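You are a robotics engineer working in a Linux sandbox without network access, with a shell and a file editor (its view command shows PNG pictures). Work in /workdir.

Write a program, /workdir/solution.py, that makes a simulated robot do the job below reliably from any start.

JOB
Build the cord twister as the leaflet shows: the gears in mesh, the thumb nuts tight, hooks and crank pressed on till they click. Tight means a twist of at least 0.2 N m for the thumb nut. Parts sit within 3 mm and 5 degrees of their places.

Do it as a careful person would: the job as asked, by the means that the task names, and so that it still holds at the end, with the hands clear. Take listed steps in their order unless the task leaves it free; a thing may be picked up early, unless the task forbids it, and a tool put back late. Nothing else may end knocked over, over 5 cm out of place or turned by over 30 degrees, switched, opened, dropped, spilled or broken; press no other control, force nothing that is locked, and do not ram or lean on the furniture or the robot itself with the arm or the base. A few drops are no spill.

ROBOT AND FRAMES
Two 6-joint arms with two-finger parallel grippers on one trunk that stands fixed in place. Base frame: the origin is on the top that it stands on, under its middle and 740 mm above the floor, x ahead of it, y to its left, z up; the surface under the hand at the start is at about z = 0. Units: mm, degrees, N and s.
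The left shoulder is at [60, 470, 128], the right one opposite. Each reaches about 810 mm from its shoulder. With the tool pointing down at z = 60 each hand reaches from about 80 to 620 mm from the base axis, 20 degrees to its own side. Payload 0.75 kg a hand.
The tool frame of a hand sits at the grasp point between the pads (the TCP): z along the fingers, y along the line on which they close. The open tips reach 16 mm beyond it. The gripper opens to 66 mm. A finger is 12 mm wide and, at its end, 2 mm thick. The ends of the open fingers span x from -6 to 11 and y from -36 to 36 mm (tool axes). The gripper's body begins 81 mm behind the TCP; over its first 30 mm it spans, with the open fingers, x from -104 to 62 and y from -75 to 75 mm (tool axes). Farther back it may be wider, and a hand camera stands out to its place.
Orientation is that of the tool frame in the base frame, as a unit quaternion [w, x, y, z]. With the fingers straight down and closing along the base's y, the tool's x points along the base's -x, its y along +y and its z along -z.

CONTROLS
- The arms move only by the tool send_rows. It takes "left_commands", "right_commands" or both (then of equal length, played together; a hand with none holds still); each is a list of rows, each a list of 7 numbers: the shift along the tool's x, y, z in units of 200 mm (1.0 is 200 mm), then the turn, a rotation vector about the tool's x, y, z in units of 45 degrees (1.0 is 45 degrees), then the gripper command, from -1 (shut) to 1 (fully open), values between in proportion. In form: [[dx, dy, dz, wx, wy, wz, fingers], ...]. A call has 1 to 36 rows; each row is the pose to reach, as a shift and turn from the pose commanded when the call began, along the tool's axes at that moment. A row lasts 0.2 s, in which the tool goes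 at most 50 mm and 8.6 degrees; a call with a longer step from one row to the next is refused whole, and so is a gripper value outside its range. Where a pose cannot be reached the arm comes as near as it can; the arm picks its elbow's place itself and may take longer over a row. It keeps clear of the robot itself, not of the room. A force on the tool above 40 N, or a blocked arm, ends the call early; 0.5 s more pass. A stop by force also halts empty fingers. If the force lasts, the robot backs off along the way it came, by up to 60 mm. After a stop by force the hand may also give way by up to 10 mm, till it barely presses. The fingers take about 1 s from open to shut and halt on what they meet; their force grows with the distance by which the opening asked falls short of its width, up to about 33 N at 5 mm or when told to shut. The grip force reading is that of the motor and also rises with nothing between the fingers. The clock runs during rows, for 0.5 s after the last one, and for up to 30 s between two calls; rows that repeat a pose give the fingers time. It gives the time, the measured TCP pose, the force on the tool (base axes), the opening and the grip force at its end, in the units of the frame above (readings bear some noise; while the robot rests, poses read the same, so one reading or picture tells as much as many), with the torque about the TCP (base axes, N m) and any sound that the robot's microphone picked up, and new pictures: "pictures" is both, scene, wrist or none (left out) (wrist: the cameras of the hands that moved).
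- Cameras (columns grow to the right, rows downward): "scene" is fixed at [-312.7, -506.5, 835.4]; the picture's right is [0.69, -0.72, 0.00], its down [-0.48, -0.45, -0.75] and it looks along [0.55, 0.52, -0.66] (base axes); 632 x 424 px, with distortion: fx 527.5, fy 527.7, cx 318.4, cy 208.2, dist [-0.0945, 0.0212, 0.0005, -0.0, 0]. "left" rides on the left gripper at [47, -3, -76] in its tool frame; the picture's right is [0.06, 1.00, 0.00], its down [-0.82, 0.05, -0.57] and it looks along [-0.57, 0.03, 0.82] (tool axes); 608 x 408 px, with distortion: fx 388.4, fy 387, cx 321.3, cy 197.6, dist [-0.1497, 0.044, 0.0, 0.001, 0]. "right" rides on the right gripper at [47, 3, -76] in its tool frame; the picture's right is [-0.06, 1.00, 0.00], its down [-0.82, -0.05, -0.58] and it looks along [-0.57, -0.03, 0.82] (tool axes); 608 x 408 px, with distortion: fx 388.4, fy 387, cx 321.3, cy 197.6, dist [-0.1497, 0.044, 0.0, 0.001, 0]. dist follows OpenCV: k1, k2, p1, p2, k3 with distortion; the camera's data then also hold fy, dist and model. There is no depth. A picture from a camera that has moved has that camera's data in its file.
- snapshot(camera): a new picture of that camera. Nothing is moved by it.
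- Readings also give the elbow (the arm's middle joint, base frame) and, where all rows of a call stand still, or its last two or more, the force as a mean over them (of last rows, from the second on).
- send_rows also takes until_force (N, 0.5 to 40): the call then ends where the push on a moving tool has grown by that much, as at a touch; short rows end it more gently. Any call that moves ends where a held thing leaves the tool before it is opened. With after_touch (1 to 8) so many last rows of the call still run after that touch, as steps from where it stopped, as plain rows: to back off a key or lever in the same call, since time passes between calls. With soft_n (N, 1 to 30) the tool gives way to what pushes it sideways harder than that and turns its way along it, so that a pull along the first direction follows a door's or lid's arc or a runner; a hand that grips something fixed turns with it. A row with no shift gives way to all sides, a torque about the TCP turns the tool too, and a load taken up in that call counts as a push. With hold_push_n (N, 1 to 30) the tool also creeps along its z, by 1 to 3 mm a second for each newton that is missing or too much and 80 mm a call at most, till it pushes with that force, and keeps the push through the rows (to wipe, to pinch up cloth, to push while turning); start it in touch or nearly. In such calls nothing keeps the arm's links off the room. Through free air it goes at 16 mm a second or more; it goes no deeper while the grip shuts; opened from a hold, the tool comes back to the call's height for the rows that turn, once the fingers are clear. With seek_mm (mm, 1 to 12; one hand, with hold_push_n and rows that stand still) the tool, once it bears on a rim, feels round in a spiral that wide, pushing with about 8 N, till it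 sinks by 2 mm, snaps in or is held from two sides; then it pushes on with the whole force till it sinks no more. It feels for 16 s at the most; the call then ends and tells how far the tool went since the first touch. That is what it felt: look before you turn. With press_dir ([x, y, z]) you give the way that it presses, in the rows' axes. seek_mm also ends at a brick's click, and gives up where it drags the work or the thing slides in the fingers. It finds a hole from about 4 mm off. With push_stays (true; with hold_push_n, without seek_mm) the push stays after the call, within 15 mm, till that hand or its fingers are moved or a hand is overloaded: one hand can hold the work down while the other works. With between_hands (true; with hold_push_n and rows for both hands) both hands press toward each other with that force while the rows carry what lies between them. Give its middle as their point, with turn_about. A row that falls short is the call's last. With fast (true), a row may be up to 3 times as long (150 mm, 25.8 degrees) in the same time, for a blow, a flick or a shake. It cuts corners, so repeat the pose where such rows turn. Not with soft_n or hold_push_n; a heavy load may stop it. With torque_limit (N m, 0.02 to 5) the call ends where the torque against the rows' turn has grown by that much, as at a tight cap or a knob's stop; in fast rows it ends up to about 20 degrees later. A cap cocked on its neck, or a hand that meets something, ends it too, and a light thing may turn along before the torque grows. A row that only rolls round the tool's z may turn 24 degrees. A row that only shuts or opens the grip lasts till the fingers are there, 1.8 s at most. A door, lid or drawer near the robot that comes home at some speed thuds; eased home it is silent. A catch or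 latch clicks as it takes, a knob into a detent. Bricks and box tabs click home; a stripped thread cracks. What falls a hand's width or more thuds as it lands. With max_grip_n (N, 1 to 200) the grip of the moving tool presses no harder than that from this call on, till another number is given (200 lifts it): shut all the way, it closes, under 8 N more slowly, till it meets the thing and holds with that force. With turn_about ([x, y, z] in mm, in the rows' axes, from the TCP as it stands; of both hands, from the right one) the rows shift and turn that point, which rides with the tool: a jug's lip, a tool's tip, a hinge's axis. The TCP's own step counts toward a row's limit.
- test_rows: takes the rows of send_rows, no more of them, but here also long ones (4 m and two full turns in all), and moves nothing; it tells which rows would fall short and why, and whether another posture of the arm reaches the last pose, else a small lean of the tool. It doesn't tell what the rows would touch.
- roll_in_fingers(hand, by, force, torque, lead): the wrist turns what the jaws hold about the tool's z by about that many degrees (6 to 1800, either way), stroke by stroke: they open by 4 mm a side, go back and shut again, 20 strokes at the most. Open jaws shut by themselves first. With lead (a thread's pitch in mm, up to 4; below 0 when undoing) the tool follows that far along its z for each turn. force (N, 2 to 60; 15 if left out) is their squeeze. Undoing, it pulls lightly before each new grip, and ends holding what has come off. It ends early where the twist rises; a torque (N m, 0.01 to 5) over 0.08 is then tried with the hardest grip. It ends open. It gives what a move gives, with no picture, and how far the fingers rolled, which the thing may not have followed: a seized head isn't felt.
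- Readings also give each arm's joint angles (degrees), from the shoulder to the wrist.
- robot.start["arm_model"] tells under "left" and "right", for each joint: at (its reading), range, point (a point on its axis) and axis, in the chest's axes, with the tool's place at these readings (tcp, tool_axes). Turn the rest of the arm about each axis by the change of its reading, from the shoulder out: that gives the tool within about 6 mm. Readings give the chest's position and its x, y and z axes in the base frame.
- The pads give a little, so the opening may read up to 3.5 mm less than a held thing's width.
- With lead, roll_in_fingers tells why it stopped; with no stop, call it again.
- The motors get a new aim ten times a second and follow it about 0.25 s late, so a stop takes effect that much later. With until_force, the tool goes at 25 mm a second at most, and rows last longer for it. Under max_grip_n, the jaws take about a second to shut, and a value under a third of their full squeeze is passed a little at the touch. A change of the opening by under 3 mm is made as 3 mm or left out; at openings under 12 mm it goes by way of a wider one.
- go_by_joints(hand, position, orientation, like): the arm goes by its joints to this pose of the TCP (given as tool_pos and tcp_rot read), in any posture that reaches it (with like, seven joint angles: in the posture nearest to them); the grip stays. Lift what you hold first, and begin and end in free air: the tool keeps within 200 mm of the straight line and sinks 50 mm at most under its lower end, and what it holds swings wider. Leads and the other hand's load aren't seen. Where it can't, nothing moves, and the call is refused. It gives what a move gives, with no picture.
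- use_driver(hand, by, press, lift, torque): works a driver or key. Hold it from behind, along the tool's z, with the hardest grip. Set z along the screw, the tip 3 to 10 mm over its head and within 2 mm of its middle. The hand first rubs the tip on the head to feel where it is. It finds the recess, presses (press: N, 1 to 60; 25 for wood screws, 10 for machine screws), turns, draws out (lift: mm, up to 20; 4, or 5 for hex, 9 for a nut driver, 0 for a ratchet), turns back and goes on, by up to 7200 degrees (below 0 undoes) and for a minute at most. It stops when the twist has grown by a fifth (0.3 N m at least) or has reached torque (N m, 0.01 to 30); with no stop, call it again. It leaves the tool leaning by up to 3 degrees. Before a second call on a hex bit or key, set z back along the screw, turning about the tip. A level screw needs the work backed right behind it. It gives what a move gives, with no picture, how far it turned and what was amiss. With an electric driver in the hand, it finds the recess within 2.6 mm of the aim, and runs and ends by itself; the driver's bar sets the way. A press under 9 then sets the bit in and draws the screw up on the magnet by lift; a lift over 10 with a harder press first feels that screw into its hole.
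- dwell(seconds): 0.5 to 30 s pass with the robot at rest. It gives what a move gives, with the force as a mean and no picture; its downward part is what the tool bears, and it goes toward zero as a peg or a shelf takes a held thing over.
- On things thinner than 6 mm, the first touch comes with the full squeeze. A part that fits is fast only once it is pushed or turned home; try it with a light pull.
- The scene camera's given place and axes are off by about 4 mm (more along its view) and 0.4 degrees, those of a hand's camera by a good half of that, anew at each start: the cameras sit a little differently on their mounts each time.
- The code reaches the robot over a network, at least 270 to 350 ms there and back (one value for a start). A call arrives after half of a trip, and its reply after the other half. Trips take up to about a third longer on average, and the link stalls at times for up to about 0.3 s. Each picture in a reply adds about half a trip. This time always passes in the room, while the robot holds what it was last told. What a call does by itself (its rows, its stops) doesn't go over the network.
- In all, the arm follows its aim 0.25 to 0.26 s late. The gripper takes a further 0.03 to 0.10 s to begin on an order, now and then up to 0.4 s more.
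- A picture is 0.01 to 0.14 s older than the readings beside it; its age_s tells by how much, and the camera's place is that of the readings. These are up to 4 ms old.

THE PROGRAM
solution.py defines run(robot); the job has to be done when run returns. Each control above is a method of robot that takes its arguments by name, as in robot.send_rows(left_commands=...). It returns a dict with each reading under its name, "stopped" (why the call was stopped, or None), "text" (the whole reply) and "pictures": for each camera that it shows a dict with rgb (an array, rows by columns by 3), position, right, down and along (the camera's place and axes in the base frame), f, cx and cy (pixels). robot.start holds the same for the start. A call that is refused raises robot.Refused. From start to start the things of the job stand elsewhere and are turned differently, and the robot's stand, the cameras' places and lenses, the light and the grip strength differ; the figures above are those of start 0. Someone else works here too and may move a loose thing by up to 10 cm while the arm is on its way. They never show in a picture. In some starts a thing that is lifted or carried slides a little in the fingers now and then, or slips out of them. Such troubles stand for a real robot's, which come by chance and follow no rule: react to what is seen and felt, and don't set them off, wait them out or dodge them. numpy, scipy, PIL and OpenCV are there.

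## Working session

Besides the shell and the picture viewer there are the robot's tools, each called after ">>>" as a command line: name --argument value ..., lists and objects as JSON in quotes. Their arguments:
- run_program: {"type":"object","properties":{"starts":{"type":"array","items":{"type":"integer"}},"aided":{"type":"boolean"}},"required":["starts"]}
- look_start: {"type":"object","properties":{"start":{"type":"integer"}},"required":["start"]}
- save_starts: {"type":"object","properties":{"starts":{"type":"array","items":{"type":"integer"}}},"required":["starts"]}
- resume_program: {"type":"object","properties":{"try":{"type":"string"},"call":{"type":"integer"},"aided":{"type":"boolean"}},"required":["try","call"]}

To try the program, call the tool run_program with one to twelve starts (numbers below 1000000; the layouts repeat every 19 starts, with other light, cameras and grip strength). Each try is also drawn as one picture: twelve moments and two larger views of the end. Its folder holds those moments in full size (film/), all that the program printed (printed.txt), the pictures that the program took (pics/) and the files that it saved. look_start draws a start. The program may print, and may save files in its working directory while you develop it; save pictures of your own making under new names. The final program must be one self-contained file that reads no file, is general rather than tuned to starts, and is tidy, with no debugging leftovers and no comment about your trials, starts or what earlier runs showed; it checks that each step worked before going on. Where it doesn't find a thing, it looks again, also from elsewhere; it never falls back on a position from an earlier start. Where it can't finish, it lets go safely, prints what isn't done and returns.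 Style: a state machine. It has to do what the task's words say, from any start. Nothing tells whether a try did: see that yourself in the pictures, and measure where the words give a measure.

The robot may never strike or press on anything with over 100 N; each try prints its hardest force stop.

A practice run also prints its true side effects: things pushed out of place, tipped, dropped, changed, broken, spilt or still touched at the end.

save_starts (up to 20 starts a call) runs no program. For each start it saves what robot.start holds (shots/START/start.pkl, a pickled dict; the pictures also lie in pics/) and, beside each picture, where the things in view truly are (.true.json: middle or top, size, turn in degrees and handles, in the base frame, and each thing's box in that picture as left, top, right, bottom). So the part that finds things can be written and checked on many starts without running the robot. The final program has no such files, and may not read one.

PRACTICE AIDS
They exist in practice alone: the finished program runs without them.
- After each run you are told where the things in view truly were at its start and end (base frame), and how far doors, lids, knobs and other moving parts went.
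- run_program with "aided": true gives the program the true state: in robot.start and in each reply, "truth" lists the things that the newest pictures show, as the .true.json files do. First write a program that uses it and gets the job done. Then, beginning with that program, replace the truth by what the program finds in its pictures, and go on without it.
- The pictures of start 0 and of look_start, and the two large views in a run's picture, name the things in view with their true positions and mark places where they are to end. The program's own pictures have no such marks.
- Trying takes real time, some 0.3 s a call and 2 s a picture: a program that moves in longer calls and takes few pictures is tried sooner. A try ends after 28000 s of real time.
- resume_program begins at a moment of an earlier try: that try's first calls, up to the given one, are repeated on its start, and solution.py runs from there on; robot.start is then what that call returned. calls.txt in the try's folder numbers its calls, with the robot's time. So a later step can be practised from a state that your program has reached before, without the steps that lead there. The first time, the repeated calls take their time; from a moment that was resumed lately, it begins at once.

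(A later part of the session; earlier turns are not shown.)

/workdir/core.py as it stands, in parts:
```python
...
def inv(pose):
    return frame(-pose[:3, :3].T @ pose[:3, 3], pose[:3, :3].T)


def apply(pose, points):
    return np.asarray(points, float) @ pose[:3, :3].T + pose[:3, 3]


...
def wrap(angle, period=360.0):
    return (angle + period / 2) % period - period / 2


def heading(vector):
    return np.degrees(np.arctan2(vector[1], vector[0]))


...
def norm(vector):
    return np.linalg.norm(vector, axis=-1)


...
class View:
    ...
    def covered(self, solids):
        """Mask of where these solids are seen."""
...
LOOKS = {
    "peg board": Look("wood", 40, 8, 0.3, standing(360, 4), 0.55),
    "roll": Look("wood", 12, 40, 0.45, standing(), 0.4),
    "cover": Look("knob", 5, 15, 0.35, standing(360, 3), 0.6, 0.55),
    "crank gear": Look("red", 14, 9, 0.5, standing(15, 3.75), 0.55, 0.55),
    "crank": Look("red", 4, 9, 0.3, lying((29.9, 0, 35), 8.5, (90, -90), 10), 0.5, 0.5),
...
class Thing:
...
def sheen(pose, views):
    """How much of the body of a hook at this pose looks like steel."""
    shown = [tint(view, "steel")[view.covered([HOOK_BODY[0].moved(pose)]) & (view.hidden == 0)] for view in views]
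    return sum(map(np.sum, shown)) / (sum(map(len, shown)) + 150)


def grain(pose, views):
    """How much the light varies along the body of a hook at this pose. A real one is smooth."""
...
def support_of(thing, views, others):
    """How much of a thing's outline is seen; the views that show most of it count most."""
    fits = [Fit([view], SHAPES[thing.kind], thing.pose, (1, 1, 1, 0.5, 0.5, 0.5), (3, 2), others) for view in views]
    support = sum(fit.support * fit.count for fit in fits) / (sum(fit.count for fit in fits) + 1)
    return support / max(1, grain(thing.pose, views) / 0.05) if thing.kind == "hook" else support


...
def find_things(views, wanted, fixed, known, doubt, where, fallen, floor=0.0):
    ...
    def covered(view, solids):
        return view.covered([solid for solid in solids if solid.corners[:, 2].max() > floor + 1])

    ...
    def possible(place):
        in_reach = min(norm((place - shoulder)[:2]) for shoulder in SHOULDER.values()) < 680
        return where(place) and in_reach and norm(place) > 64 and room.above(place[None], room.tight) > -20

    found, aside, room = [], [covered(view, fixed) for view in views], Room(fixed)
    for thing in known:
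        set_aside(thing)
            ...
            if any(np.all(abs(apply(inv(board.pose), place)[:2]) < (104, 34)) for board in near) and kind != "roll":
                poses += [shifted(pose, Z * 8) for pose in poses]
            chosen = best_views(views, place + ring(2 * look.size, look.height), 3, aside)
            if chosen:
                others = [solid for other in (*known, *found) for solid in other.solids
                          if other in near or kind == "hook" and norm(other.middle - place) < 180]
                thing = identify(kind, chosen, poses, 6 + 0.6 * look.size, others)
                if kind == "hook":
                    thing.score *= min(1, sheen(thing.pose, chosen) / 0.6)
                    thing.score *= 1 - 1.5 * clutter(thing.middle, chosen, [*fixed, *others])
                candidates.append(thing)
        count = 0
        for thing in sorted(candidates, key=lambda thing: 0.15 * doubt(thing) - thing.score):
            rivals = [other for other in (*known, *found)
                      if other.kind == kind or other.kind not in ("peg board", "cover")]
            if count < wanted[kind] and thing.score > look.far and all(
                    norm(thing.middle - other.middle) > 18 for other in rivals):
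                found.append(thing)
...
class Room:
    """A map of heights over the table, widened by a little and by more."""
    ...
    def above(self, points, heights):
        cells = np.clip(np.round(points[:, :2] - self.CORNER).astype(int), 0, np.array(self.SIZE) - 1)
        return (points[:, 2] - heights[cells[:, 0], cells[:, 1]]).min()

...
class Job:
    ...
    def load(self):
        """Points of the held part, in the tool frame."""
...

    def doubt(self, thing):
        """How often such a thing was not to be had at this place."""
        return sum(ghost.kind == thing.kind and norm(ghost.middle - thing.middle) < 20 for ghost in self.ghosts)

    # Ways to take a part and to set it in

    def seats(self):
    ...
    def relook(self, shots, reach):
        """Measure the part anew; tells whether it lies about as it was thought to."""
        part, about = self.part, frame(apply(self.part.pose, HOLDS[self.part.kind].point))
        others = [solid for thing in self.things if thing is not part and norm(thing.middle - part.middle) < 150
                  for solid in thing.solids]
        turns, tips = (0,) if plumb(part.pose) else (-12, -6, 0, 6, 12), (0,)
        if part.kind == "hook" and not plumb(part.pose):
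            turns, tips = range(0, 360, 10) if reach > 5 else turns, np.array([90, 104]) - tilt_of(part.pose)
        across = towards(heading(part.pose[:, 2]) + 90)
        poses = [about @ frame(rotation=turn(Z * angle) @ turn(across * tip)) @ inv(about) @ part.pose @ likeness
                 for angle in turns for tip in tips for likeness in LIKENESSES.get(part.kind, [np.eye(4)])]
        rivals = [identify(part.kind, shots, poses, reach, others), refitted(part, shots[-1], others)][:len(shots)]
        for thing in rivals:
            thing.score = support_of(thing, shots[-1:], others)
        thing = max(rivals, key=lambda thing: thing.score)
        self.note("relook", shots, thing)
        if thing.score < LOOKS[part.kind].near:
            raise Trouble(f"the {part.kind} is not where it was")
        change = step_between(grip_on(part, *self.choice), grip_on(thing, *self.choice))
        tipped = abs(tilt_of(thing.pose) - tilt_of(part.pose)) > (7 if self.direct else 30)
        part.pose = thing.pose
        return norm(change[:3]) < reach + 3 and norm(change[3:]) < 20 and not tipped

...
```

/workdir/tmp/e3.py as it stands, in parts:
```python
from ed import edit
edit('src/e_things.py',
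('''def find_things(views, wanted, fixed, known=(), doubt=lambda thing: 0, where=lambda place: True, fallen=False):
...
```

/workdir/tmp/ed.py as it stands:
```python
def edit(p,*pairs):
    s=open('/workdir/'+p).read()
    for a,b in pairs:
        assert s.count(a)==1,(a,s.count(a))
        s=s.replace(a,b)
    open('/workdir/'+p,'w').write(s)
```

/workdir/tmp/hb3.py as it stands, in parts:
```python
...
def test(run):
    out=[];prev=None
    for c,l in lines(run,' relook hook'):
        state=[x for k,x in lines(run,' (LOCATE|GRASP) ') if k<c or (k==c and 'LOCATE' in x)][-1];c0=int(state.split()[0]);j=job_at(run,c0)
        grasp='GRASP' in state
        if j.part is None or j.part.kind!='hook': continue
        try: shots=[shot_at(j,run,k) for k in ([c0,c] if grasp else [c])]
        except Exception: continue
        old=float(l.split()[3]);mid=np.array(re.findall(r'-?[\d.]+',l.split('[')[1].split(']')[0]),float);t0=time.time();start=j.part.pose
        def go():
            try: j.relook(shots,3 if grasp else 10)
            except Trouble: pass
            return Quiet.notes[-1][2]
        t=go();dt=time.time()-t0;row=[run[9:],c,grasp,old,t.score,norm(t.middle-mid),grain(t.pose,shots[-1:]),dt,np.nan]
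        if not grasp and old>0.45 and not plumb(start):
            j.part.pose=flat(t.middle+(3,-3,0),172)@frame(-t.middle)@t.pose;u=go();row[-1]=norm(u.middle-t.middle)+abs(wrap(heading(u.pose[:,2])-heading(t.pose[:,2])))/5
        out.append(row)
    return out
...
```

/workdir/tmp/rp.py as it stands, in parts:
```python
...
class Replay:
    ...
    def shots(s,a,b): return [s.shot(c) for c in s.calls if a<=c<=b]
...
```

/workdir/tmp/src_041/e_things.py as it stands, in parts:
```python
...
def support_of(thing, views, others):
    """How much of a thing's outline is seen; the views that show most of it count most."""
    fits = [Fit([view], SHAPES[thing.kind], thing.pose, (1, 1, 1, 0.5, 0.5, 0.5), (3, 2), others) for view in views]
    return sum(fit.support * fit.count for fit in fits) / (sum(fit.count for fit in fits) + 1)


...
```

```bash
cd /workdir; sed -n 420,766p src/g_job.py; cat tmp/hb5.py; cat tmp/seektest.py; cat build.py
```

```text
            return self.reach_nut
        parts = [thing for thing in self.things if thing.kind == self.step.kind]
        if not parts:
            raise Trouble(f"no {self.step.kind} is to be seen")
        self.part = min(parts, key=lambda thing: norm(thing.middle - HOME["left"]) + 500 * self.doubt(thing))
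        return self.plan

    def plan(self):
        """Choose a grip: one to build the part in with, or else one to move it to where there is such a grip."""
        room = self.room()
        grip = self.final_grip(self.part, room)
        ways = [(*grip, self.left, True)] if grip else []
        for arm in (self.left, self.right) if not grip or grip[0] > 8 else ():
            for cost, choice, opening, in_hand in self.moving_grips(arm, self.part, room)[:3]:
                way = self.staging(arm, in_hand, room)
                if way:
                    ways.append((cost + way[0] + 2, choice, opening, arm, False))
                    break
        if not ways:
            raise Trouble(f"the {self.part.kind} cannot be taken")
        _, self.choice, self.opening, arm, self.direct = min(ways, key=lambda way: way[0])
        self.use(arm)
        return self.locate

    def locate(self):
        """Look at the part from close by."""
        tool, pitch = grip_on(self.part, *self.choice), self.choice[1]
        yaw = heading(np.cross(tool[:3, 1], Z))
        poses = [shifted(tool, Z * 55)] if -40 < pitch <= 0 and plumb(self.part.pose) else []
        poses += [viewpoint(apply(tool, pad_of(self.part.kind)), distance, yaw + aside, 35 + share * pitch)
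                  for aside in (0, 45, -45, 90, -90, 180) for share in (0.4, 0) for distance in (165, 210)]
        self.sighting = next(self.view_from(poses, 5), None)
        if self.sighting is None:
            self.arm.failures.append(tool)
            raise Trouble(f"the {self.part.kind} cannot be looked at")
        if self.relook([self.sighting], 10):
            return self.grasp
        self.troubles += 0.5
        return self.plan if self.troubles < PATIENCE else self.finish

    def grasp(self):
        arm, part = self.arm, self.part
        arm.opening = self.opening
        self.travel(backed(grip_on(part, *self.choice), 36))
        arm.go(backed(grip_on(part, *self.choice), 12), picture=True)
        if not self.relook([self.sighting, arm.look()], 3):
            raise Trouble(f"the {part.kind} has moved")
        goal = grip_on(part, *self.choice)
        self.descend(goal, (5, 0))
        tool = arm.pose
        arm.grip(SHUT)
        self.note("gripped", arm.gap, step_between(goal, tool))
        if not -4.5 < arm.gap - HOLDS[part.kind].width < 2:
            arm.failures.append(tool)
            raise Trouble(f"the {part.kind} is not in the fingers")
        self.in_hand = inv(tool) @ part.pose
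        self.in_hand[1, 3] -= apply(inv(tool) @ goal, pad_of(part.kind))[1]
        arm.go(backed(tool, 40), pace=12, picture=True)
        self.measure_hold()
        return self.carry if self.direct else self.put_down

    def put_down(self):
        """Set the part on a free spot, from where the left hand takes it anew."""
        arm, way = self.arm, self.staging(self.arm, self.in_hand, self.room())
        if not way:
            raise Trouble(f"there is no room to put the {self.part.kind} down")
        _, goal, rest, self.opening = way
        self.travel(shifted(goal @ inv(self.in_hand), Z * 30), picture=True)
        self.measure_hold()
        tool = goal @ inv(self.in_hand)
        if norm(step_between(arm.pose, tool)[3:]) > 7:
            raise Trouble(f"the {self.part.kind} has turned in the fingers")
        arm.go(shifted(tool, Z * 4), pace=10)
        arm.go(shifted(tool, -Z * 1.5), pace=4, pressing=True)
        arm.relax()
        self.part.pose = shifted(rest, (arm.pose - tool)[:3, 3] * (1, 1, 0))
        self.note("put", self.part.middle, step_between(tool, arm.pose))
        self.let_go(self.opening)
        self.troubles += 0.5
        return self.plan if self.troubles < PATIENCE else self.finish

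    # States: building a part in

    def carry(self):
        """Bring the part over its seat, and measure both from there."""
        step, way = self.step, self.placing(self.in_hand, self.room())
        if not way:
            return self.put_down
        _, seat, self.opening = way
        self.travel(shifted(self.base @ seat @ inv(self.in_hand), Z * (step.entry + 22 - step.seat)), picture=True)
        self.take_aim()
        if norm(step_between(self.arm.pose @ self.in_hand, self.target)[3:]) > 3:
            self.arm.go(self.over(step.entry + 16), pace=12, picture=True)
            self.take_aim()
        return self.insert

    def take_aim(self):
        """Measure the hold and the base, and choose the seat for which the part has to turn least."""
        self.measure_hold()
        base, held = self.measure_base(self.arm.look()), self.arm.pose @ self.in_hand
        self.seat = min(self.seats(), key=lambda seat: norm(step_between(held, base @ seat)[3:]))
        self.target = base @ self.seat

    def over(self, height):
        """The tool pose that has the held part over its seat at this height."""
        return shifted(self.target, Z * (height - self.step.seat)) @ inv(self.in_hand)

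    def height(self):
        return self.step.seat + (self.arm.pose @ self.in_hand - self.target)[2, 3]

    def work_in(self, height):
        """Feel round with the held part and twist it under a light push; tells whether it sinks towards a height."""
        arm, stuck = self.arm, self.height()
        start, twist = self.over(stuck - 4) @ self.in_hand, 180 / TEETH.get(self.step.kind, 120)
        for angles in np.arange(0, 1440, 30).reshape(-1, 6):
            poses = [nudged(start, np.r_[(0.5 + angle / 700) * towards(angle), 0, 0, twist * np.sin(np.radians(angle))])
                     for angle in angles]
            arm.follow([arm.solve(pose @ inv(self.in_hand)) for pose in poses], pressing=True)
            self.note("wiggle", self.height(), arm.push)
            if self.height() < max(stuck - 2.5, height - 0.5):
                self.target = shifted(arm.pose @ self.in_hand, Z * (self.step.seat - self.height()))
                return True
        return False

    def insert(self):
        arm, step = self.arm, self.step
        arm.clicked = False
        self.descend(self.over(step.entry + 1.5))
        self.note("over", step_between(self.over(step.entry + 1.5) @ self.in_hand, arm.pose @ self.in_hand))
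        first, last = step.entry - 7, step.rest - 2.5
        for height in np.linspace(first, last, 2 + int((first - last) / 12)):
            enough = step.rest + 1.8 if height == last and step.kind not in TEETH else max(height, step.rest) + 4.5
            arm.go(self.over(height), pace=6, pressing=True)
            self.note("down", height, self.height(), step_between(self.target, arm.pose @ self.in_hand)[:2], arm.push)
            while self.height() > enough and self.work_in(enough):
                arm.go(self.over(height), pace=6, pressing=True)
                self.note("again", height, self.height(), arm.push)
            if self.height() > enough + 1.2:
                raise Trouble(f"the {step.kind} does not go on")
        self.fast = step.rest == step.seat or (step.kind == "crank" and arm.clicked)
        if step.kind != "hook":
            arm.relax()
        elif self.push(24, 3):
            self.fast = True
        else:
            self.measure_hold()
            if self.height() > step.rest + 3:
                raise Trouble("the hook does not go on")
        self.things.remove(self.part)
        self.built[step] = Thing(step.kind, self.seat if self.fast else shifted(self.seat, Z * (step.rest - step.seat)))
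        self.let_go(self.opening)
        return self.check

    def check(self):
        """See whether the part of this step is in its place."""
        step, thing = self.step, self.built[self.step]
        self.use(self.left)
        fits = []
        for shot in self.view_round(self.base[:3, 3] + Z * 10, 230, 3):
            base = self.measure_base(shot, thing, (3, 3, 0.7, 0.15, 0.15, 2))
            self.base = levelled(base)
            fits.append(self.measure_built(shot, base, thing))
            found = inv(base) @ fits[-1].pose
            rise = found[2, 3] - thing.pose[2, 3]
            down = rise < 1.8 and tilt_of(found) < 1.6 if step.kind == "cover" else rise < 3.5
            if fits[-1].support > 0.4 and norm(found[:2, 3] - step.place) < 3 and down:
                if step.kind != "cover":
                    thing.pose = flat(thing.pose[:3, 3], heading(found[:, 0]))
                if step.kind in TEETH and self.done:
                    middle = self.built[STEPS[0]]
                    teeth = inv(base) @ self.measure_built(shot, base, middle).pose
                    middle.pose = flat(middle.pose[:3, 3], heading(teeth[:, 0]))
                return self.go_on
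        if not fits:
            raise Trouble("the base cannot be looked at")
        best = max(fits, key=lambda fit: fit.support)
        return self.mend(best.pose if best.support > 0.5 else None)

    def go_on(self):
        """Make the part fast, or if it is, turn to the next step."""
        if not self.fast:
            return self.reach_nut if self.step.kind == "nut" else self.press
        self.done += 1
        self.troubles, self.left.failures, self.right.failures = 0, [], []
        self.fast = self.base_sure = False
        return self.choose

    def mend(self, pose):
        """The next state for a part that is not in its place: it stands proud at a pose, or it is gone."""
        step, self.fast = self.step, False
        self.troubles += 1
        if self.troubles > PATIENCE:
            return self.finish
        if pose is not None and step.kind == "nut":
            self.built[step].pose[2, 3] = COVER_TOP + THREAD_PITCH / 4
        if pose is not None and step.kind in ("nut", *PRESSES) and (step.kind != "cover" or self.troubles < 3):
            return self.go_on
        planned = self.base @ self.built.pop(step).pose
        self.part = Thing(step.kind, planned if pose is None else pose)
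        self.things.append(self.part)
        return self.seek if pose is None else self.plan

    def press(self):
        """Press the part home with the fingertips."""
        arm, step, thing = self.arm, self.step, self.built[self.step]
        height, opening, force = PRESSES[step.kind]
        room, ways = self.room(thing), []
        for yaw in range(0, 360, 180 if step.kind == "hook" else 15):
            hold = tips_at(Z * height, yaw, PAD_X)
            cost = strain(arm, self.base @ thing.pose @ hold, opening)
            if cost is not None and room.clearance(self.base @ thing.pose @ hold, WIDE / 2) > 0:
                ways.append((cost + abs(arm.solve(self.base @ thing.pose @ hold)[5]) / 400, hold))
        if not ways:
            raise Trouble(f"the {step.kind} cannot be pressed")
        hold = min(ways, key=lambda way: way[0])[1]
        arm.opening, arm.clicked = WIDE, False
        self.travel(shifted(self.base @ thing.pose @ hold, Z * 45), picture=True)
        tool = self.measure_base(arm.look(), thing) @ thing.pose @ hold
        arm.grip(opening)
        self.descend(shifted(tool, Z * 2.5), (26, 8, 0))
        self.fast = self.push(force, 9) or step.kind == "cover"
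        self.rise()
        if not self.fast:
            raise Trouble(f"the {step.kind} has not clicked")
        thing.pose[2, 3] = step.seat
        return self.check

    # States: screwing a nut down

    def reach_nut(self):
        """Come over the nut, and find how far there is room to turn."""
        self.use(self.left)
        arm, room, pose = self.arm, self.room(), self.built[self.step].pose
        self.nut = apply(self.base, pose[:3, 3])
        joints = arm.solve(tips_at(self.nut + Z * 4.2, 0, 0))
        if joints is None:
            raise Trouble("the nut is out of reach")
        poses = {roll: true_pose(arm.side, np.r_[joints[:5], roll], arm.errors) for roll in range(-165, 166, 15)}
        runs = itertools.groupby(poses, lambda roll: room.clearance(poses[roll], NUT_OPENING) > 1)
        rolls = max((list(run) for free, run in runs if free), key=len, default=[])
        if len(rolls) < 6:
            raise Trouble("there is no room to turn the nut")
        self.stroke = rolls[0], rolls[-1]
        arm.opening = NUT_OPENING
        self.travel(shifted(poses[rolls[2]], Z * 22))
        return self.screw if pose[2, 3] > COVER_TOP else self.tighten

    def take_nut(self):
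        """Wind the open hand back, centre it on the nut, clear of the cover, and shut it. Returns the wrist's drag."""
        arm = self.arm
        arm.grip(NUT_OPENING)
        arm.roll(self.stroke[0] - arm.joints[5], picture=True)
        drag, shot = np.clip(abs(arm.twist), 0.05, 0.14), arm.look()
        pose = scan([shot], SHAPES["nut"], [frame(self.nut)], 10)[0]
        fit = Fit([shot], SHAPES["nut"], pose, (2, 2, 2, 0.3, 0.3, 0.01), (8, 5, 3, 2))
        self.note("nut", shot, fit)
        if fit.support < 0.45:
            raise Trouble("the nut is not on its post")
        self.base = shifted(self.base, (fit.pose[:3, 3] - self.nut) * (1, 1, 0))
        self.nut = fit.pose[:3, 3]
        goal = tips_at(self.nut + Z * 4.2, heading(-arm.pose[:, 0]), 0)
        for _ in range(4):
            miss = step_between(arm.pose, goal)
            if norm(miss[2:5]) > 1.2 or norm(miss[:2]) > 2.5:
                arm.go(shifted(goal, Z * 4), pace=6)
                arm.go(goal, pace=6)
            arm.settle(goal)
            if (goal - arm.pose)[2, 3] < 2 + max(0, self.built[self.step].pose[2, 3] - COVER_TOP - THREAD_PITCH):
                break
        arm.grip(SHUT)
        self.note("shut", step_between(goal, arm.pose), arm.gap, drag)
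        if arm.gap < HOLDS["nut"].width - 5:
            raise Trouble("the nut is not in the fingers")
        return drag

    def screw(self):
        """One stroke: fast as far as the nut is sure to run free, then slowly until it meets the cover."""
        arm, pose = self.arm, self.built[self.step].pose
        self.take_nut()
        if pose[2, 3] == THREAD_TOP:
            arm.go(shifted(arm.pose, -Z * 2.5), pace=6, pressing=True)
        while arm.joints[5] < self.stroke[1] - 15 and not arm.reply["stopped"]:
            start, free = arm.joints[5], 360 * ((pose[2, 3] - COVER_TOP) / THREAD_PITCH - 0.3)
            if free > 20:
                arm.roll(min(free, self.stroke[1] - start), torque_limit=0.2)
            else:
                arm.roll(min(135, self.stroke[1] - start), 4.5, torque_limit=0.15)
            pose[2, 3] = max(pose[2, 3] - THREAD_PITCH * (arm.joints[5] - start) / 360, COVER_TOP + THREAD_PITCH / 4)
            self.note("stroke", arm.joints[5] - start, pose[2, 3], arm.twist, arm.push, arm.reply["stopped"])
        if arm.reply["stopped"]:
            pose[2, 3] = COVER_TOP
            self.let_go(NUT_OPENING + 10)
            return self.reach_nut
        self.troubles += (self.stroke[1] - self.stroke[0]) / 330 * (free < 20)
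        return self.screw if self.troubles < PATIENCE else self.finish

    def tighten(self):
        """Turn on by small steps until the nut is well tight or the fingers have slipped round one of its corners."""
        arm, drag, twists = self.arm, self.take_nut(), [0.0]
        while len(twists) < 16 and twists[-1] < VERY_TIGHT:
            arm.roll(4, 2.1)
            twists.append(arm.twist - drag)
        self.note("twists", np.array(twists))
        self.let_go(NUT_OPENING + 10)
        self.fast = max(twists) > TIGHT
        if not self.fast:
            self.built[self.step].pose[2, 3] = COVER_TOP + THREAD_PITCH / 4
            raise Trouble("the nut is not tight yet")
        return self.check

    # States: troubles and the end

    def recover(self):
        """Get the hand clear, and take the step up again from where things are now."""
        arm = self.arm
        if not self.holding:
            if self.in_hand is not None:
                self.part.pose, self.in_hand = arm.pose @ self.in_hand, None
            if arm.opening == SHUT:
                arm.grip(min(WIDE, arm.gap + 14))
        if arm.pose[2, 3] < 100:
            self.rise()
        if self.base_lost:
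            return self.seek_base
        if self.step in self.built:
            return self.check
        if self.holding:
            return self.carry if self.direct and self.troubles % 4 < 3 else self.put_down
        return self.survey if self.part is None else self.seek

    def finish(self):
        """Set down what is still held, and take both hands out of the way."""
        arm = self.arm
        if self.holding and self.troubles < PATIENCE + 2:
            self.put_down()
        elif self.holding:
            arm.go(shifted(arm.pose, -Z * self.room().clearance(arm.pose, arm.gap, False, self.load())), pace=6)
        if arm.opening == SHUT:
            self.let_go(min(WIDE, arm.gap + 14))
        self.use(None)

    def note(self, *words):
        pass


def run(robot):
    Job(robot).work()
from hb1 import *
tr=[];fa=[]
for tag in ('old','new'):
  for run,T,C,dt in pickle.load(open(f'tmp/hb_{tag}.pkl','rb')):
    d=pickle.load(open(f'tmp/hb/{run}.pkl','rb'));L=inv(d['leaflet'])
    if tag=='new':
        for k,p in d['things']+[('hook',frame(c-middle_of('hook'))) for c,_ in T]:
            r=apply(L,Thing(k,p).middle)
            if r[0]>-32 and abs(r[1])<275: tr.append((int(run[9:])%19,k,int(r[0]),int(r[1])))
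    for x in C:
        if x['score']>0.38 and len(T)==3 and all(norm((x['mid']-c)[:2])>35 for c,_ in T): fa.append((tag[0],round(float(x['score']),2),*np.int32(apply(L,x['mid'])[:2]).tolist()))
print(sorted(tr));print(sorted(f[1:] for f in fa if f[0]=='n'));print(sorted(f[1:] for f in fa if f[0]=='o'))
print(collections.Counter(k for run in runs('038*')+runs('039*')+runs('04[01]*') for k,_ in pickle.load(open(f'tmp/hb/{run}.pkl','rb'))['things']))
"""replay the seeks of dev runs offline: seektest.py <globs> k n"""
from st import *
import sys
kk,nn=int(sys.argv[2]),int(sys.argv[3])
NAME={'hook':'cord hook','nut':'thumb nut','sleeve':'spacer sleeve','crank':'hand crank'}
for run in [r for p in sys.argv[1].split(',') for r in runs(p)][kk::nn]:
    if not os.path.exists(f'runs/{run}/notes.txt') or offset(run): continue
    S=lines(run,' SEEK ')
    for c,l in lines(run,' found '):
        if 'base found' in l: continue
        c0=max(k for k,_ in S if k<=c and k<c or k==c) if S else None
        c0=max([k for k,_ in S if k<c],default=None)
        if c0 is None: continue
        j=job_at(run,c0)
        if j.part is None: continue
        lost,place=j.part,j.part.middle*(1,1,0);j.things=[t for t in j.things if t is not lost];j.ghosts.append(lost)
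        shots=[shot_at(j,run,k,side) for k in range(c0+1,c+1) for side in (log(run)[k]['o'].get('pictures') or ())]
        if not shots: continue
        t0=time.time();F=j.find(shots,{lost.kind:1},j.things,lambda o:norm(o-place)<170)
        T=[t for k in range(c0+1,c+1) for t in (log(run)[k]['o'].get('truth') or []) if t['name']==NAME.get(lost.kind,lost.kind)]
        old=re.findall(r'[-\d.]+',l.split('found')[1].replace('float64',''))
        old=[x for x in old if x!='.']
        new=[(t.middle.round().astype(int).tolist(),round(float(t.score),2),'err %.0f'%min([norm(t.middle-x['centre']) for x in T]+[999])) for t in F]
        same=(not F and not old) or (F and old and norm(F[0].middle-np.array(old[:3],float))<6)
        print(run[4:],c,lost.kind,'same' if same else 'DIFF was %s'%[round(float(x),2) for x in old],new,'%.0fs'%(time.time()-t0),flush=True)
import sys,glob,re
parts=sorted(glob.glob('/workdir/src/[a-z]_*.py'))
txt='\n'.join(open(p).read().rstrip('\n')+'\n' for p in parts)
txt=re.sub(r'\n{4,}','\n\n\n',txt)
open('/workdir/core.py','w').write(txt)
if len(sys.argv)>1:
    if sys.argv[1]=='final':
        txt=re.sub(r'\n    def note\(self, \*words\):\n        pass\n','',txt)
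        txt=re.sub(r'^ *self\.note\(.*\)\n','',txt,flags=re.M)
        assert 'note' not in txt
    else: txt+='\n\n'+open('/workdir/dev/devhead.py').read()+'\n'+open(sys.argv[1]).read()
    compile(txt,'solution.py','exec')
    open('/workdir/solution.py','w').write(txt)
```

```bash
cd /workdir; export PYTHONPATH=$PYTHONPATH:.:tmp; cat > tmp/e99.py <<'EOF'
from ed import edit
edit('src/e_things.py',
('''    support = sum(fit.support * fit.count for fit in fits) / (sum(fit.count for fit in fits) + 1)
    return support / max(1, grain(thing.pose, views) / 0.05) if thing.kind == "hook" else support
''','''    return sum(fit.support * fit.count for fit in fits) / (sum(fit.count for fit in fits) + 1)
'''),
('''        return where(place) and in_reach and norm(place) > 64 and room.above(place[None], room.tight) > -20

    found, aside, room = [], [covered(view, fixed) for view in views], Room(fixed)
''','''        return where(place) and in_reach and norm(place) > 64

    found, aside = [], [covered(view, fixed) for view in views]
'''),
('''                    thing.score *= min(1, sheen(thing.pose, chosen) / 0.6)
''','''                    thing.score *= min(1, sheen(thing.pose, chosen) / 0.6) / max(1, grain(thing.pose, chosen) / 0.05)
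'''))
edit('src/g_job.py',
('''        """How often such a thing was not to be had at this place."""
        return sum(ghost.kind == thing.kind and norm(ghost.middle - thing.middle) < 20 for ghost in self.ghosts)
''','''        """How often such a thing was not to be had at this place. The shade along the leaflet may look like a hook."""
        x, y, _ = np.full(3, np.inf) if self.leaflet is None else apply(inv(self.leaflet), thing.middle)
        shaded = thing.kind == "hook" and x > -12 and abs(y) < 235
        return shaded + sum(other.kind == thing.kind and norm(other.middle - thing.middle) < 20 for other in self.ghosts)
'''),
('''        if thing.score < LOOKS[part.kind].near:
''','''        coarse = part.kind == "hook" and grain(thing.pose, shots[:1]) > 0.075
        if thing.score < LOOKS[part.kind].near or coarse:
'''))
EOF
python3 tmp/e99.py; python3 build.py; awk 'length>120' core.py; cat tmp/hb0.py; ls tmp/hb | wc -l
```

```text
        return shaded + sum(other.kind == thing.kind and norm(other.middle - thing.middle) < 20 for other in self.ghosts)
"""cache the first survey of runs for the hook benchmark"""
from rp import *
import multiprocessing as mp,core
def prep(run):
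    R=Replay(run);j=R.job;n=int(run.split('start')[1])
    first=min(c for c in R.calls if R.files[c][0]=='right')
    end=min([c for c in R.calls if c>first and R.files[c][0]=='left'])-1
    S=[s for s in R.shots(1,end) if s.eye[2]>160 or s.call<first];R.calibrate(S)
    W=collections.Counter([s.kind for s in set(STEPS) if s.kind!='hook']+['peg board','roll'])
    things=j.find(S,W,[],lambda p:True);T=[]
    if os.path.exists(f'runs/{run}/log.pkl'): L=[t for e in log(run)[:end+1] for t in e['o'].get('truth') or []]
    else: L=[t for f in glob.glob(f'shots/{n}/pics/*.true.json') for t in json.load(open(f))['things']]
    for t in L:
        if t['name']=='cord hook' and all(norm(np.subtract(t['centre'],c))>15 for c,_ in T): T.append((np.array(t['centre']),t['yaw']))
    pickle.dump(dict(calls=[s.call for s in S],eL=j.left.errors,eR=j.right.errors,base=j.base,leaflet=j.leaflet,things=[(t.kind,t.pose) for t in things],T=T),open(f'tmp/hb/{run}.pkl','wb'))
    return '%s:%d/%d'%(run[9:],len(things),len(T))
if __name__=='__main__':
    os.makedirs('tmp/hb',exist_ok=True)
    print(*mp.Pool(2).map(prep,runs('038*')+runs('039*')+runs('040*')+runs('041*'),1))
48
```

```bash
cd /workdir; export PYTHONPATH=$PYTHONPATH:.:tmp; cat > tmp/e99.py <<'EOF'
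from ed import edit
edit('src/g_job.py',
('''    def doubt(self, thing):
        """How often such a thing was not to be had at this place. The shade along the leaflet may look like a hook."""
        x, y, _ = np.full(3, np.inf) if self.leaflet is None else apply(inv(self.leaflet), thing.middle)
        shaded = thing.kind == "hook" and x > -12 and abs(y) < 235
        return shaded + sum(other.kind == thing.kind and norm(other.middle - thing.middle) < 20 for other in self.ghosts)
''','''    def under_leaflet(self, place):
        x, y, _ = apply(inv(self.leaflet), place)
        return x > -12 and abs(y) < 235

    def doubt(self, thing):
        """How often such a thing was not to be had at this place. The leaflet's shade may look like a hook."""
        misses = sum(ghost.kind == thing.kind and norm(ghost.middle - thing.middle) < 20 for ghost in self.ghosts)
        return misses + (thing.kind == "hook" and self.leaflet is not None and self.under_leaflet(thing.middle))
'''))
EOF
python3 tmp/e99.py; python3 build.py; awk 'length>120' core.py; time python3 tmp/hb1.py new '038*,039*,040*,041*'
```

```text
n 140 score pct [0.47 0.51 0.54 0.58 0.63] heading<25 136 >155 4 other 0 unchosen 0 time 17
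low [('92', 0.47, 6), ('142', 0.47, -1), ('132', 0.47, -13), ('87', 0.49, 0), ('98', 0.51, -3), ('110', 0.51, 172), ('105', 0.51, -3), ('84', 0.52, 12)]
false [(0.53, '140', [544, -189]), (0.51, '92', [591, 302]), (0.51, '93', [518, 341]), (0.51, '93', [518, 341]), (0.48, '150', [517, 341]), (0.47, '94', [564, -64]), (0.46, '100', [542, 332]), (0.45, '143', [521, -70])]
real	6m55.408s
user	13m30.202s
sys	0m2.329s
```

```bash
cd /workdir; export PYTHONPATH=$PYTHONPATH:.:tmp; ls -la tmp/hb_*.pkl; cat > tmp/hb6.py <<'EOF'
from hb1 import *
for tag in sys.argv[1:]:
  print(tag)
  for run,T,C,dt in pickle.load(open(f'tmp/hb_{tag}.pkl','rb')):
    for c,yaw in T:
        near=[x for x in C if norm((x['mid']-c)[:2])<22]
        b=max(near,key=lambda x:x['score'],default=None)
        if b is not None and abs(wrap(heading(b['pose'][:,2])-yaw+90))>100:
            print(run,len(C),np.int32(c),[(round(float(x['score']),2),round(float(x['raw']),2),round(wrap(heading(x['pose'][:,2])-yaw+90)),x['chosen']) for x in near])
EOF
python3 tmp/hb6.py new old
```

```text
-rw-r--r-- 1 agent agent 210541 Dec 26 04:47 tmp/hb_new.pkl
-rw-r--r-- 1 agent agent 210521 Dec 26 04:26 tmp/hb_old.pkl
new
039_start110 14 [456 -95   8] [(0.7, 0.72, -179, True), (0.54, 0.56, -179, False)]
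039_start110 14 [ 383 -215    8] [(0.49, 0.5, 173, False), (0.51, 0.52, 172, True)]
041_start148 14 [456 -95   8] [(0.62, 0.64, -178, True)]
041_start148 14 [ 383 -215    8] [(0.56, 0.58, 174, True)]
old
038_start87 14 [ 524 -213    8] [(0.45, 0.48, 169, True)]
039_start110 14 [456 -95   8] [(0.7, 0.72, -179, True), (0.38, 0.39, -18, False)]
039_start110 14 [ 383 -215    8] [(0.49, 0.5, 173, True), (0.4, 0.48, 64, False)]
041_start148 14 [456 -95   8] [(0.62, 0.64, -178, True)]
041_start148 14 [ 383 -215    8] [(0.56, 0.58, 174, True)]
041_start148 14 [456 102   8] [(0.45, 0.46, 173, True)]
```

```bash
cd /workdir; export PYTHONPATH=$PYTHONPATH:.:tmp; sed -i 's/grain(t.pose,shots\[-1:\])/grain(t.pose,shots[:1])/' tmp/hb3.py; time python3 tmp/hb3.py '038*,039*'; time python3 tmp/r3.py 1; python3 - <<'EOF'
from hb1 import *
fa=[]
for run,T,C,dt in pickle.load(open('tmp/hb_new.pkl','rb')):
    d=pickle.load(open(f'tmp/hb/{run}.pkl','rb'));L=inv(d['leaflet'])
    for x in C:
        r=apply(L,x['mid'])
        if x['score']>0.36 and len(T)==3 and all(norm((x['mid']-c)[:2])>35 for c,_ in T) and not (r[0]>-12 and abs(r[1])<235): fa.append((run[9:],round(float(x['score']),2),*np.int32(r[:2]).tolist()))
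print(fa)
EOF
```

```text
Still running in the background as job /tmp/bash_jobs.1000/6146b934bc25 (pid 20213).
```

```bash
cat /tmp/bash_jobs.1000/6146b934bc25/stdout /tmp/bash_jobs.1000/6146b934bc25/stderr; ps aux --sort=-%cpu | head -6 | cut -c1-160
```

```text
USER       PID %CPU %MEM    VSZ   RSS TTY      STAT START   TIME COMMAND
root        51  0.7  0.0      0     0 ?        S    Dec25   8:21 [kswapd0]
root         1  0.4  0.3  67920 15140 ?        S<Ll Dec25   5:02 /process_api --firecracker-init --addr 0.0.0.0:2024 --max-ws-buffer-size 32768 --block-local-co
```

```bash
kill -- -$(cat /tmp/bash_jobs.1000/6146b934bc25/pid); cd /workdir; export PYTHONPATH=$PYTHONPATH:.:tmp; sed -i 's/mp.Pool(2)/mp.Pool(2,maxtasksperchild=1)/' tmp/hb3.py; time timeout 420 python3 tmp/hb3.py '038*,039*';  python3 - <<'EOF'
from hb1 import *
fa=[]
for run,T,C,dt in pickle.load(open('tmp/hb_new.pkl','rb')):
    d=pickle.load(open(f'tmp/hb/{run}.pkl','rb'));L=inv(d['leaflet'])
    for x in C:
        r=apply(L,x['mid'])
        if x['score']>0.36 and len(T)==3 and all(norm((x['mid']-c)[:2])>35 for c,_ in T) and not (r[0]>-12 and abs(r[1])<235): fa.append((run[9:],round(float(x['score']),2),*np.int32(r[:2]).tolist()))
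print(fa)
EOF
```

```text
locate 175 old [0.   0.49 0.68] new [0.   0.47 0.68] grain [0.01 0.03 0.18 0.23] t 1.2
grasp 146 old [0.41 0.61 0.7 ] new [0.41 0.61 0.7 ] grain [0.01 0.01 0.02 0.15] t 0.9
from reversed: ok 144 of 168
87 646 L old 0.00 new 0.00 moved 13.5 grain 0.021
87 748 L old 0.35 new 0.68 moved 14.9 grain 0.010
92 604 L old 0.54 new 0.52 moved 31.4 grain 0.044
100 876 L old 0.49 new 0.46 moved 19.1 grain 0.158
100 877 L old 0.56 new 0.54 moved 27.0 grain 0.134
100 878 L old 0.53 new 0.55 moved 3.0 grain 0.215
100 879 L old 0.49 new 0.53 moved 18.0 grain 0.143
100 880 L old 0.54 new 0.47 moved 5.5 grain 0.182
100 881 L old 0.56 new 0.52 moved 27.6 grain 0.158
100 882 L old 0.55 new 0.59 moved 26.5 grain 0.227
102 685 L old 0.41 new 0.41 moved 0.0 grain 0.019
102 795 L old 0.59 new 0.64 moved 6.8 grain 0.011
118 748 L old 0.41 new 0.60 moved 36.0 grain 0.194
118 749 L old 0.52 new 0.57 moved 10.8 grain 0.145
118 750 L old 0.55 new 0.43 moved 15.6 grain 0.145
118 752 G old 0.41 new 0.41 moved 0.0 grain 0.149
96 836 L old 0.37 new 0.47 moved 36.7 grain 0.182
98 689 L old 0.57 new 0.57 moved 25.3 grain 0.067
98 690 L old 0.48 new 0.44 moved 15.8 grain 0.042
98 691 L old 0.44 new 0.65 moved 24.9 grain 0.014
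98 693 L old 0.70 new 0.39 moved 21.1 grain 0.085
[('98', 0.4, 14, -629)]
real	4m47.017s
user	9m10.934s
sys	0m3.094s
```

```bash
cd /workdir; export PYTHONPATH=$PYTHONPATH:.:tmp; (timeout 400 python3 tmp/r3.py 1 > tmp/o1.txt 2>&1 &) ; time timeout 500 python3 tmp/seektest.py '039*' 0 1 2>&1 | cut -c1-170; cat tmp/o1.txt
```

```text
start100 64 crank gear same [([315, 526, 21], 0.96, 'err 3')] 1s
start100 388 nut same [] 1s
start100 836 hook DIFF was [] [([260, 233, 61], 0.68, 'err 3')] 10s
start101 445 nut same [([301, 49, 48], 0.91, 'err 3')] 1s
start101 666 hook DIFF was [514.25, 106.74, 8.46, 0.47] [([260, 77, 48], 0.7, 'err 2')] 18s
start101 669 hook DIFF was [521.29, 66.45, 3.63, 0.46] [([518, 26, 8], 0.42, 'err 205')] 12s
start101 672 hook DIFF was [519.32, 40.62, 7.0, 0.42] [([517, 25, 10], 0.38, 'err 204')] 9s
start101 719 crank same [([296, 112, 50], 0.86, 'err 2')] 1s
start102 371 nut same [] 0s
start102 715 hook same [] 3s
start102 843 hook same [([263, 142, 49], 0.49, 'err 4')] 14s
start105 619 hook DIFF was [521.83, -8.23, 7.96, 0.4] [([345, 92, 61], 0.55, 'err 7')] 11s
start105 622 hook same [([520, -62, 8], 0.41, 'err 192')] 9s
start107 264 nut same [([213, 332, 12], 0.84, 'err 4')] 1s
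start107 486 nut same [([340, 67, 47], 0.97, 'err 6')] 1s
start107 703 hook same [([259, 119, 48], 0.64, 'err 5')] 16s
start107 839 crank same [([281, 192, 50], 0.82, 'err 999')] 1s
start110 58 middle gear same [([286, 331, 11], 0.63, 'err 8')] 1s
start110 137 small gear same [] 1s
start110 540 nut same [([239, 91, 52], 0.87, 'err 3')] 1s
start110 801 hook same [([298, 110, 49], 0.42, 'err 4')] 9s
start110 804 hook same [([298, 109, 48], 0.43, 'err 5')] 7s
start110 807 hook same [([298, 109, 48], 0.4, 'err 5')] 6s
start118 120 small gear same [([66, 71, 21], 0.89, 'err 1')] 1s
start118 351 nut same [] 0s
start118 723 hook same [([302, 162, 49], 0.56, 'err 2')] 11s
start118 760 hook same [] 10s
start121 47 middle gear same [([351, 474, 10], 0.69, 'err 5')] 1s
start121 351 nut same [([323, 39, 47], 0.98, 'err 3')] 1s
start121 701 hook same [([293, 67, 48], 0.61, 'err 3')] 11s
start121 704 hook same [([293, 68, 49], 0.59, 'err 3')] 12s
start96 166 sleeve same [([334, 422, 14], 0.94, 'err 5')] 0s
start96 329 nut same [([302, 198, 48], 0.92, 'err 4')] 1s
start96 797 hook same [] 9s
start96 840 hook same [([389, -324, 9], 0.58, 'err 404')] 8s
start96 870 crank same [] 1s
start97 264 nut same [([320, 203, 47], 0.97, 'err 2')] 1s
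start97 724 hook same [([256, 133, 50], 0.55, 'err 3')] 9s
start98 687 hook same [([263, 100, 49], 0.63, 'err 3')] 8s
start99 146 sleeve same [([334, 453, 12], 0.94, 'err 2')] 0s
start99 275 nut same [([297, 220, 48], 0.93, 'err 1')] 1s
start99 706 hook same [([289, 198, 48], 0.62, 'err 1')] 7s
605: 0.77 z7 h-18 t90 | seek 0.63 z7 h-17 t92 | 611: 0.75 z6 h-18 t91 | 613: 0.56 z8 h-17 t89 | seek 0.67 z6 h-19 t93 | 619: 0.73 z5 h-19 t93 | seek 0.67 z6 h-17 t93
605: 0.78 z7 h-18 t90 | seek 0.64 z7 h-17 t92 | 611: 0.78 z6 h-18 t91 | 613: 0.57 z8 h-17 t89 | seek 0.66 z6 h-19 t94 | 619: 0.69 z5 h-20 t93 | seek 0.69 z7 h-17 t93
605: 0.76 z7 h-18 t90 | seek 0.63 z7 h-17 t92 | 611: 0.75 z6 h-19 t93 | 613: 0.57 z8 h-17 t89 | seek 0.66 z6 h-19 t92 | 619: 0.75 z6 h-18 t92 | seek 0.68 z7 h-16 t92
605: 0.77 z7 h-18 t90 | seek 0.65 z7 h-17 t92 | 611: 0.77 z6 h-17 t91 | 613: 0.57 z8 h-17 t89 | seek 0.66 z6 h-17 t93 | 619: 0.74 z6 h-18 t91 | seek 0.68 z7 h-16 t92
real	3m46.931s
user	3m44.477s
sys	0m0.502s
```

```bash
cd /workdir; python3 build.py final; awk 'length>120' solution.py; wc -l solution.py; python3 -m pyflakes solution.py 2>&1 | head; cp solution.py tmp/final_042.py; rm -rf tmp/src_042; cp -r src tmp/src_042; diff tmp/final_041.py solution.py; df -h /workdir | tail -1; head -30 solution.py
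```

```text
2037 solution.py
python3.13: No module named pyflakes
831c831
<     "hook": Look("steel", 6, 8, 0.2, lying((0, 0, 12), 8) + lying((0, 0, 12), 8.7, tilt=104), 0.38, 0.4),
---
>     "hook": Look("steel", 6, 8, 0.2, lying(Z * 12, 8) + lying(Z * 12, 8.7, tilt=104) + lying(Z * 28, 8), 0.38, 0.4),
915a916,926
> def grain(pose, views):
>     """How much the light varies along the body of a hook at this pose. A real one is smooth."""
>     spreads = [0.0]
>     for view in views:
>         side = heading(apply(inv(pose), view.eye))
>         lines = [[8 * towards(side + angle) + Z * z for z in range(3, 13)] for angle in range(-45, 46, 15)]
>         pixels = view.pixels(apply(pose, lines))
>         spreads += list(lightness(view.colours(pixels)).std(1)[view.clear(pixels).all(1)])
>     return np.median(spreads)
> 
> 
925c936
<         if sheen(bodies[0], views) < 0.3:
---
>         if sheen(bodies[0], views) < 0.15:
1001a1013,1016
>     def possible(place):
>         in_reach = min(norm((place - shoulder)[:2]) for shoulder in SHOULDER.values()) < 680
>         return where(place) and in_reach and norm(place) > 64
> 
1010,1012c1025
<         places = [place for place in patches(views, look, aside, floor) if where(place) and norm(place) > 64
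<                   and min(norm((place - shoulder)[:2]) for shoulder in SHOULDER.values()) < 680]
<         for place in places[:8 + 2 * wanted[kind]]:
---
>         for place in itertools.islice(filter(possible, patches(views, look, aside, floor)), 8 + 2 * wanted[kind]):
1023c1036
<                     thing.score *= min(1, sheen(thing.pose, chosen) / 0.6)
---
>                     thing.score *= min(1, sheen(thing.pose, chosen) / 0.6) / max(1, grain(thing.pose, chosen) / 0.05)
1292a1306
> LIKENESSES["hook"] = [np.eye(4), frame(Z * 41.8, turn(X * 180))]
1395a1410,1413
>     def under_leaflet(self, place):
>         x, y, _ = apply(inv(self.leaflet), place)
>         return x > -12 and abs(y) < 235
> 
1397,1398c1415,1417
<         """How often such a thing was not to be had at this place."""
<         return sum(ghost.kind == thing.kind and norm(ghost.middle - thing.middle) < 20 for ghost in self.ghosts)
---
>         """How often such a thing was not to be had at this place. The leaflet's shade may look like a hook."""
>         misses = sum(ghost.kind == thing.kind and norm(ghost.middle - thing.middle) < 20 for ghost in self.ghosts)
>         return misses + (thing.kind == "hook" and self.leaflet is not None and self.under_leaflet(thing.middle))
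1552c1571,1572
<         if thing.score < LOOKS[part.kind].near:
---
>         coarse = part.kind == "hook" and grain(thing.pose, shots[:1]) > 0.075
>         if thing.score < LOOKS[part.kind].near or coarse:
/dev/vda        252G   15G   67G  19% /
"""Builds the cord twister: five gears, three sleeves, the cover, three thumb nuts, three hooks and the crank.

The hand cameras find the parts by their outlines. The left hand builds each part in and checks it; the right hand
hands over what the left one cannot reach. The state machine is the class Job at the end.
"""
import collections
import itertools

import cv2
import numpy as np
from scipy.spatial.transform import Rotation

cv2.setNumThreads(1)

# ---------------------------------------------------------------------------
# Frames and arm kinematics (mm, degrees)
# ---------------------------------------------------------------------------

X, Y, Z = np.eye(3)
DOWN = np.diag([-1.0, 1.0, -1.0])
SHOULDER = {"left": np.array([60.0, 470.0, 128.0]), "right": np.array([60.0, -470.0, 128.0])}
UPPER_ARM, FOREARM, HAND = np.array([60.0, 0.0, 300.0]), 300.0, 200.0
JOINT_LOW = np.array([-170.0, -100.0, 24.0, -165.0, 18.0, -168.0])
JOINT_HIGH = np.array([170.0, 67.0, 174.0, 165.0, 122.0, 168.0])


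def turn(vector):
    """Rotation matrix of a rotation vector in degrees."""
    return cv2.Rodrigues(np.radians(np.asarray(vector, float)))[0]
```

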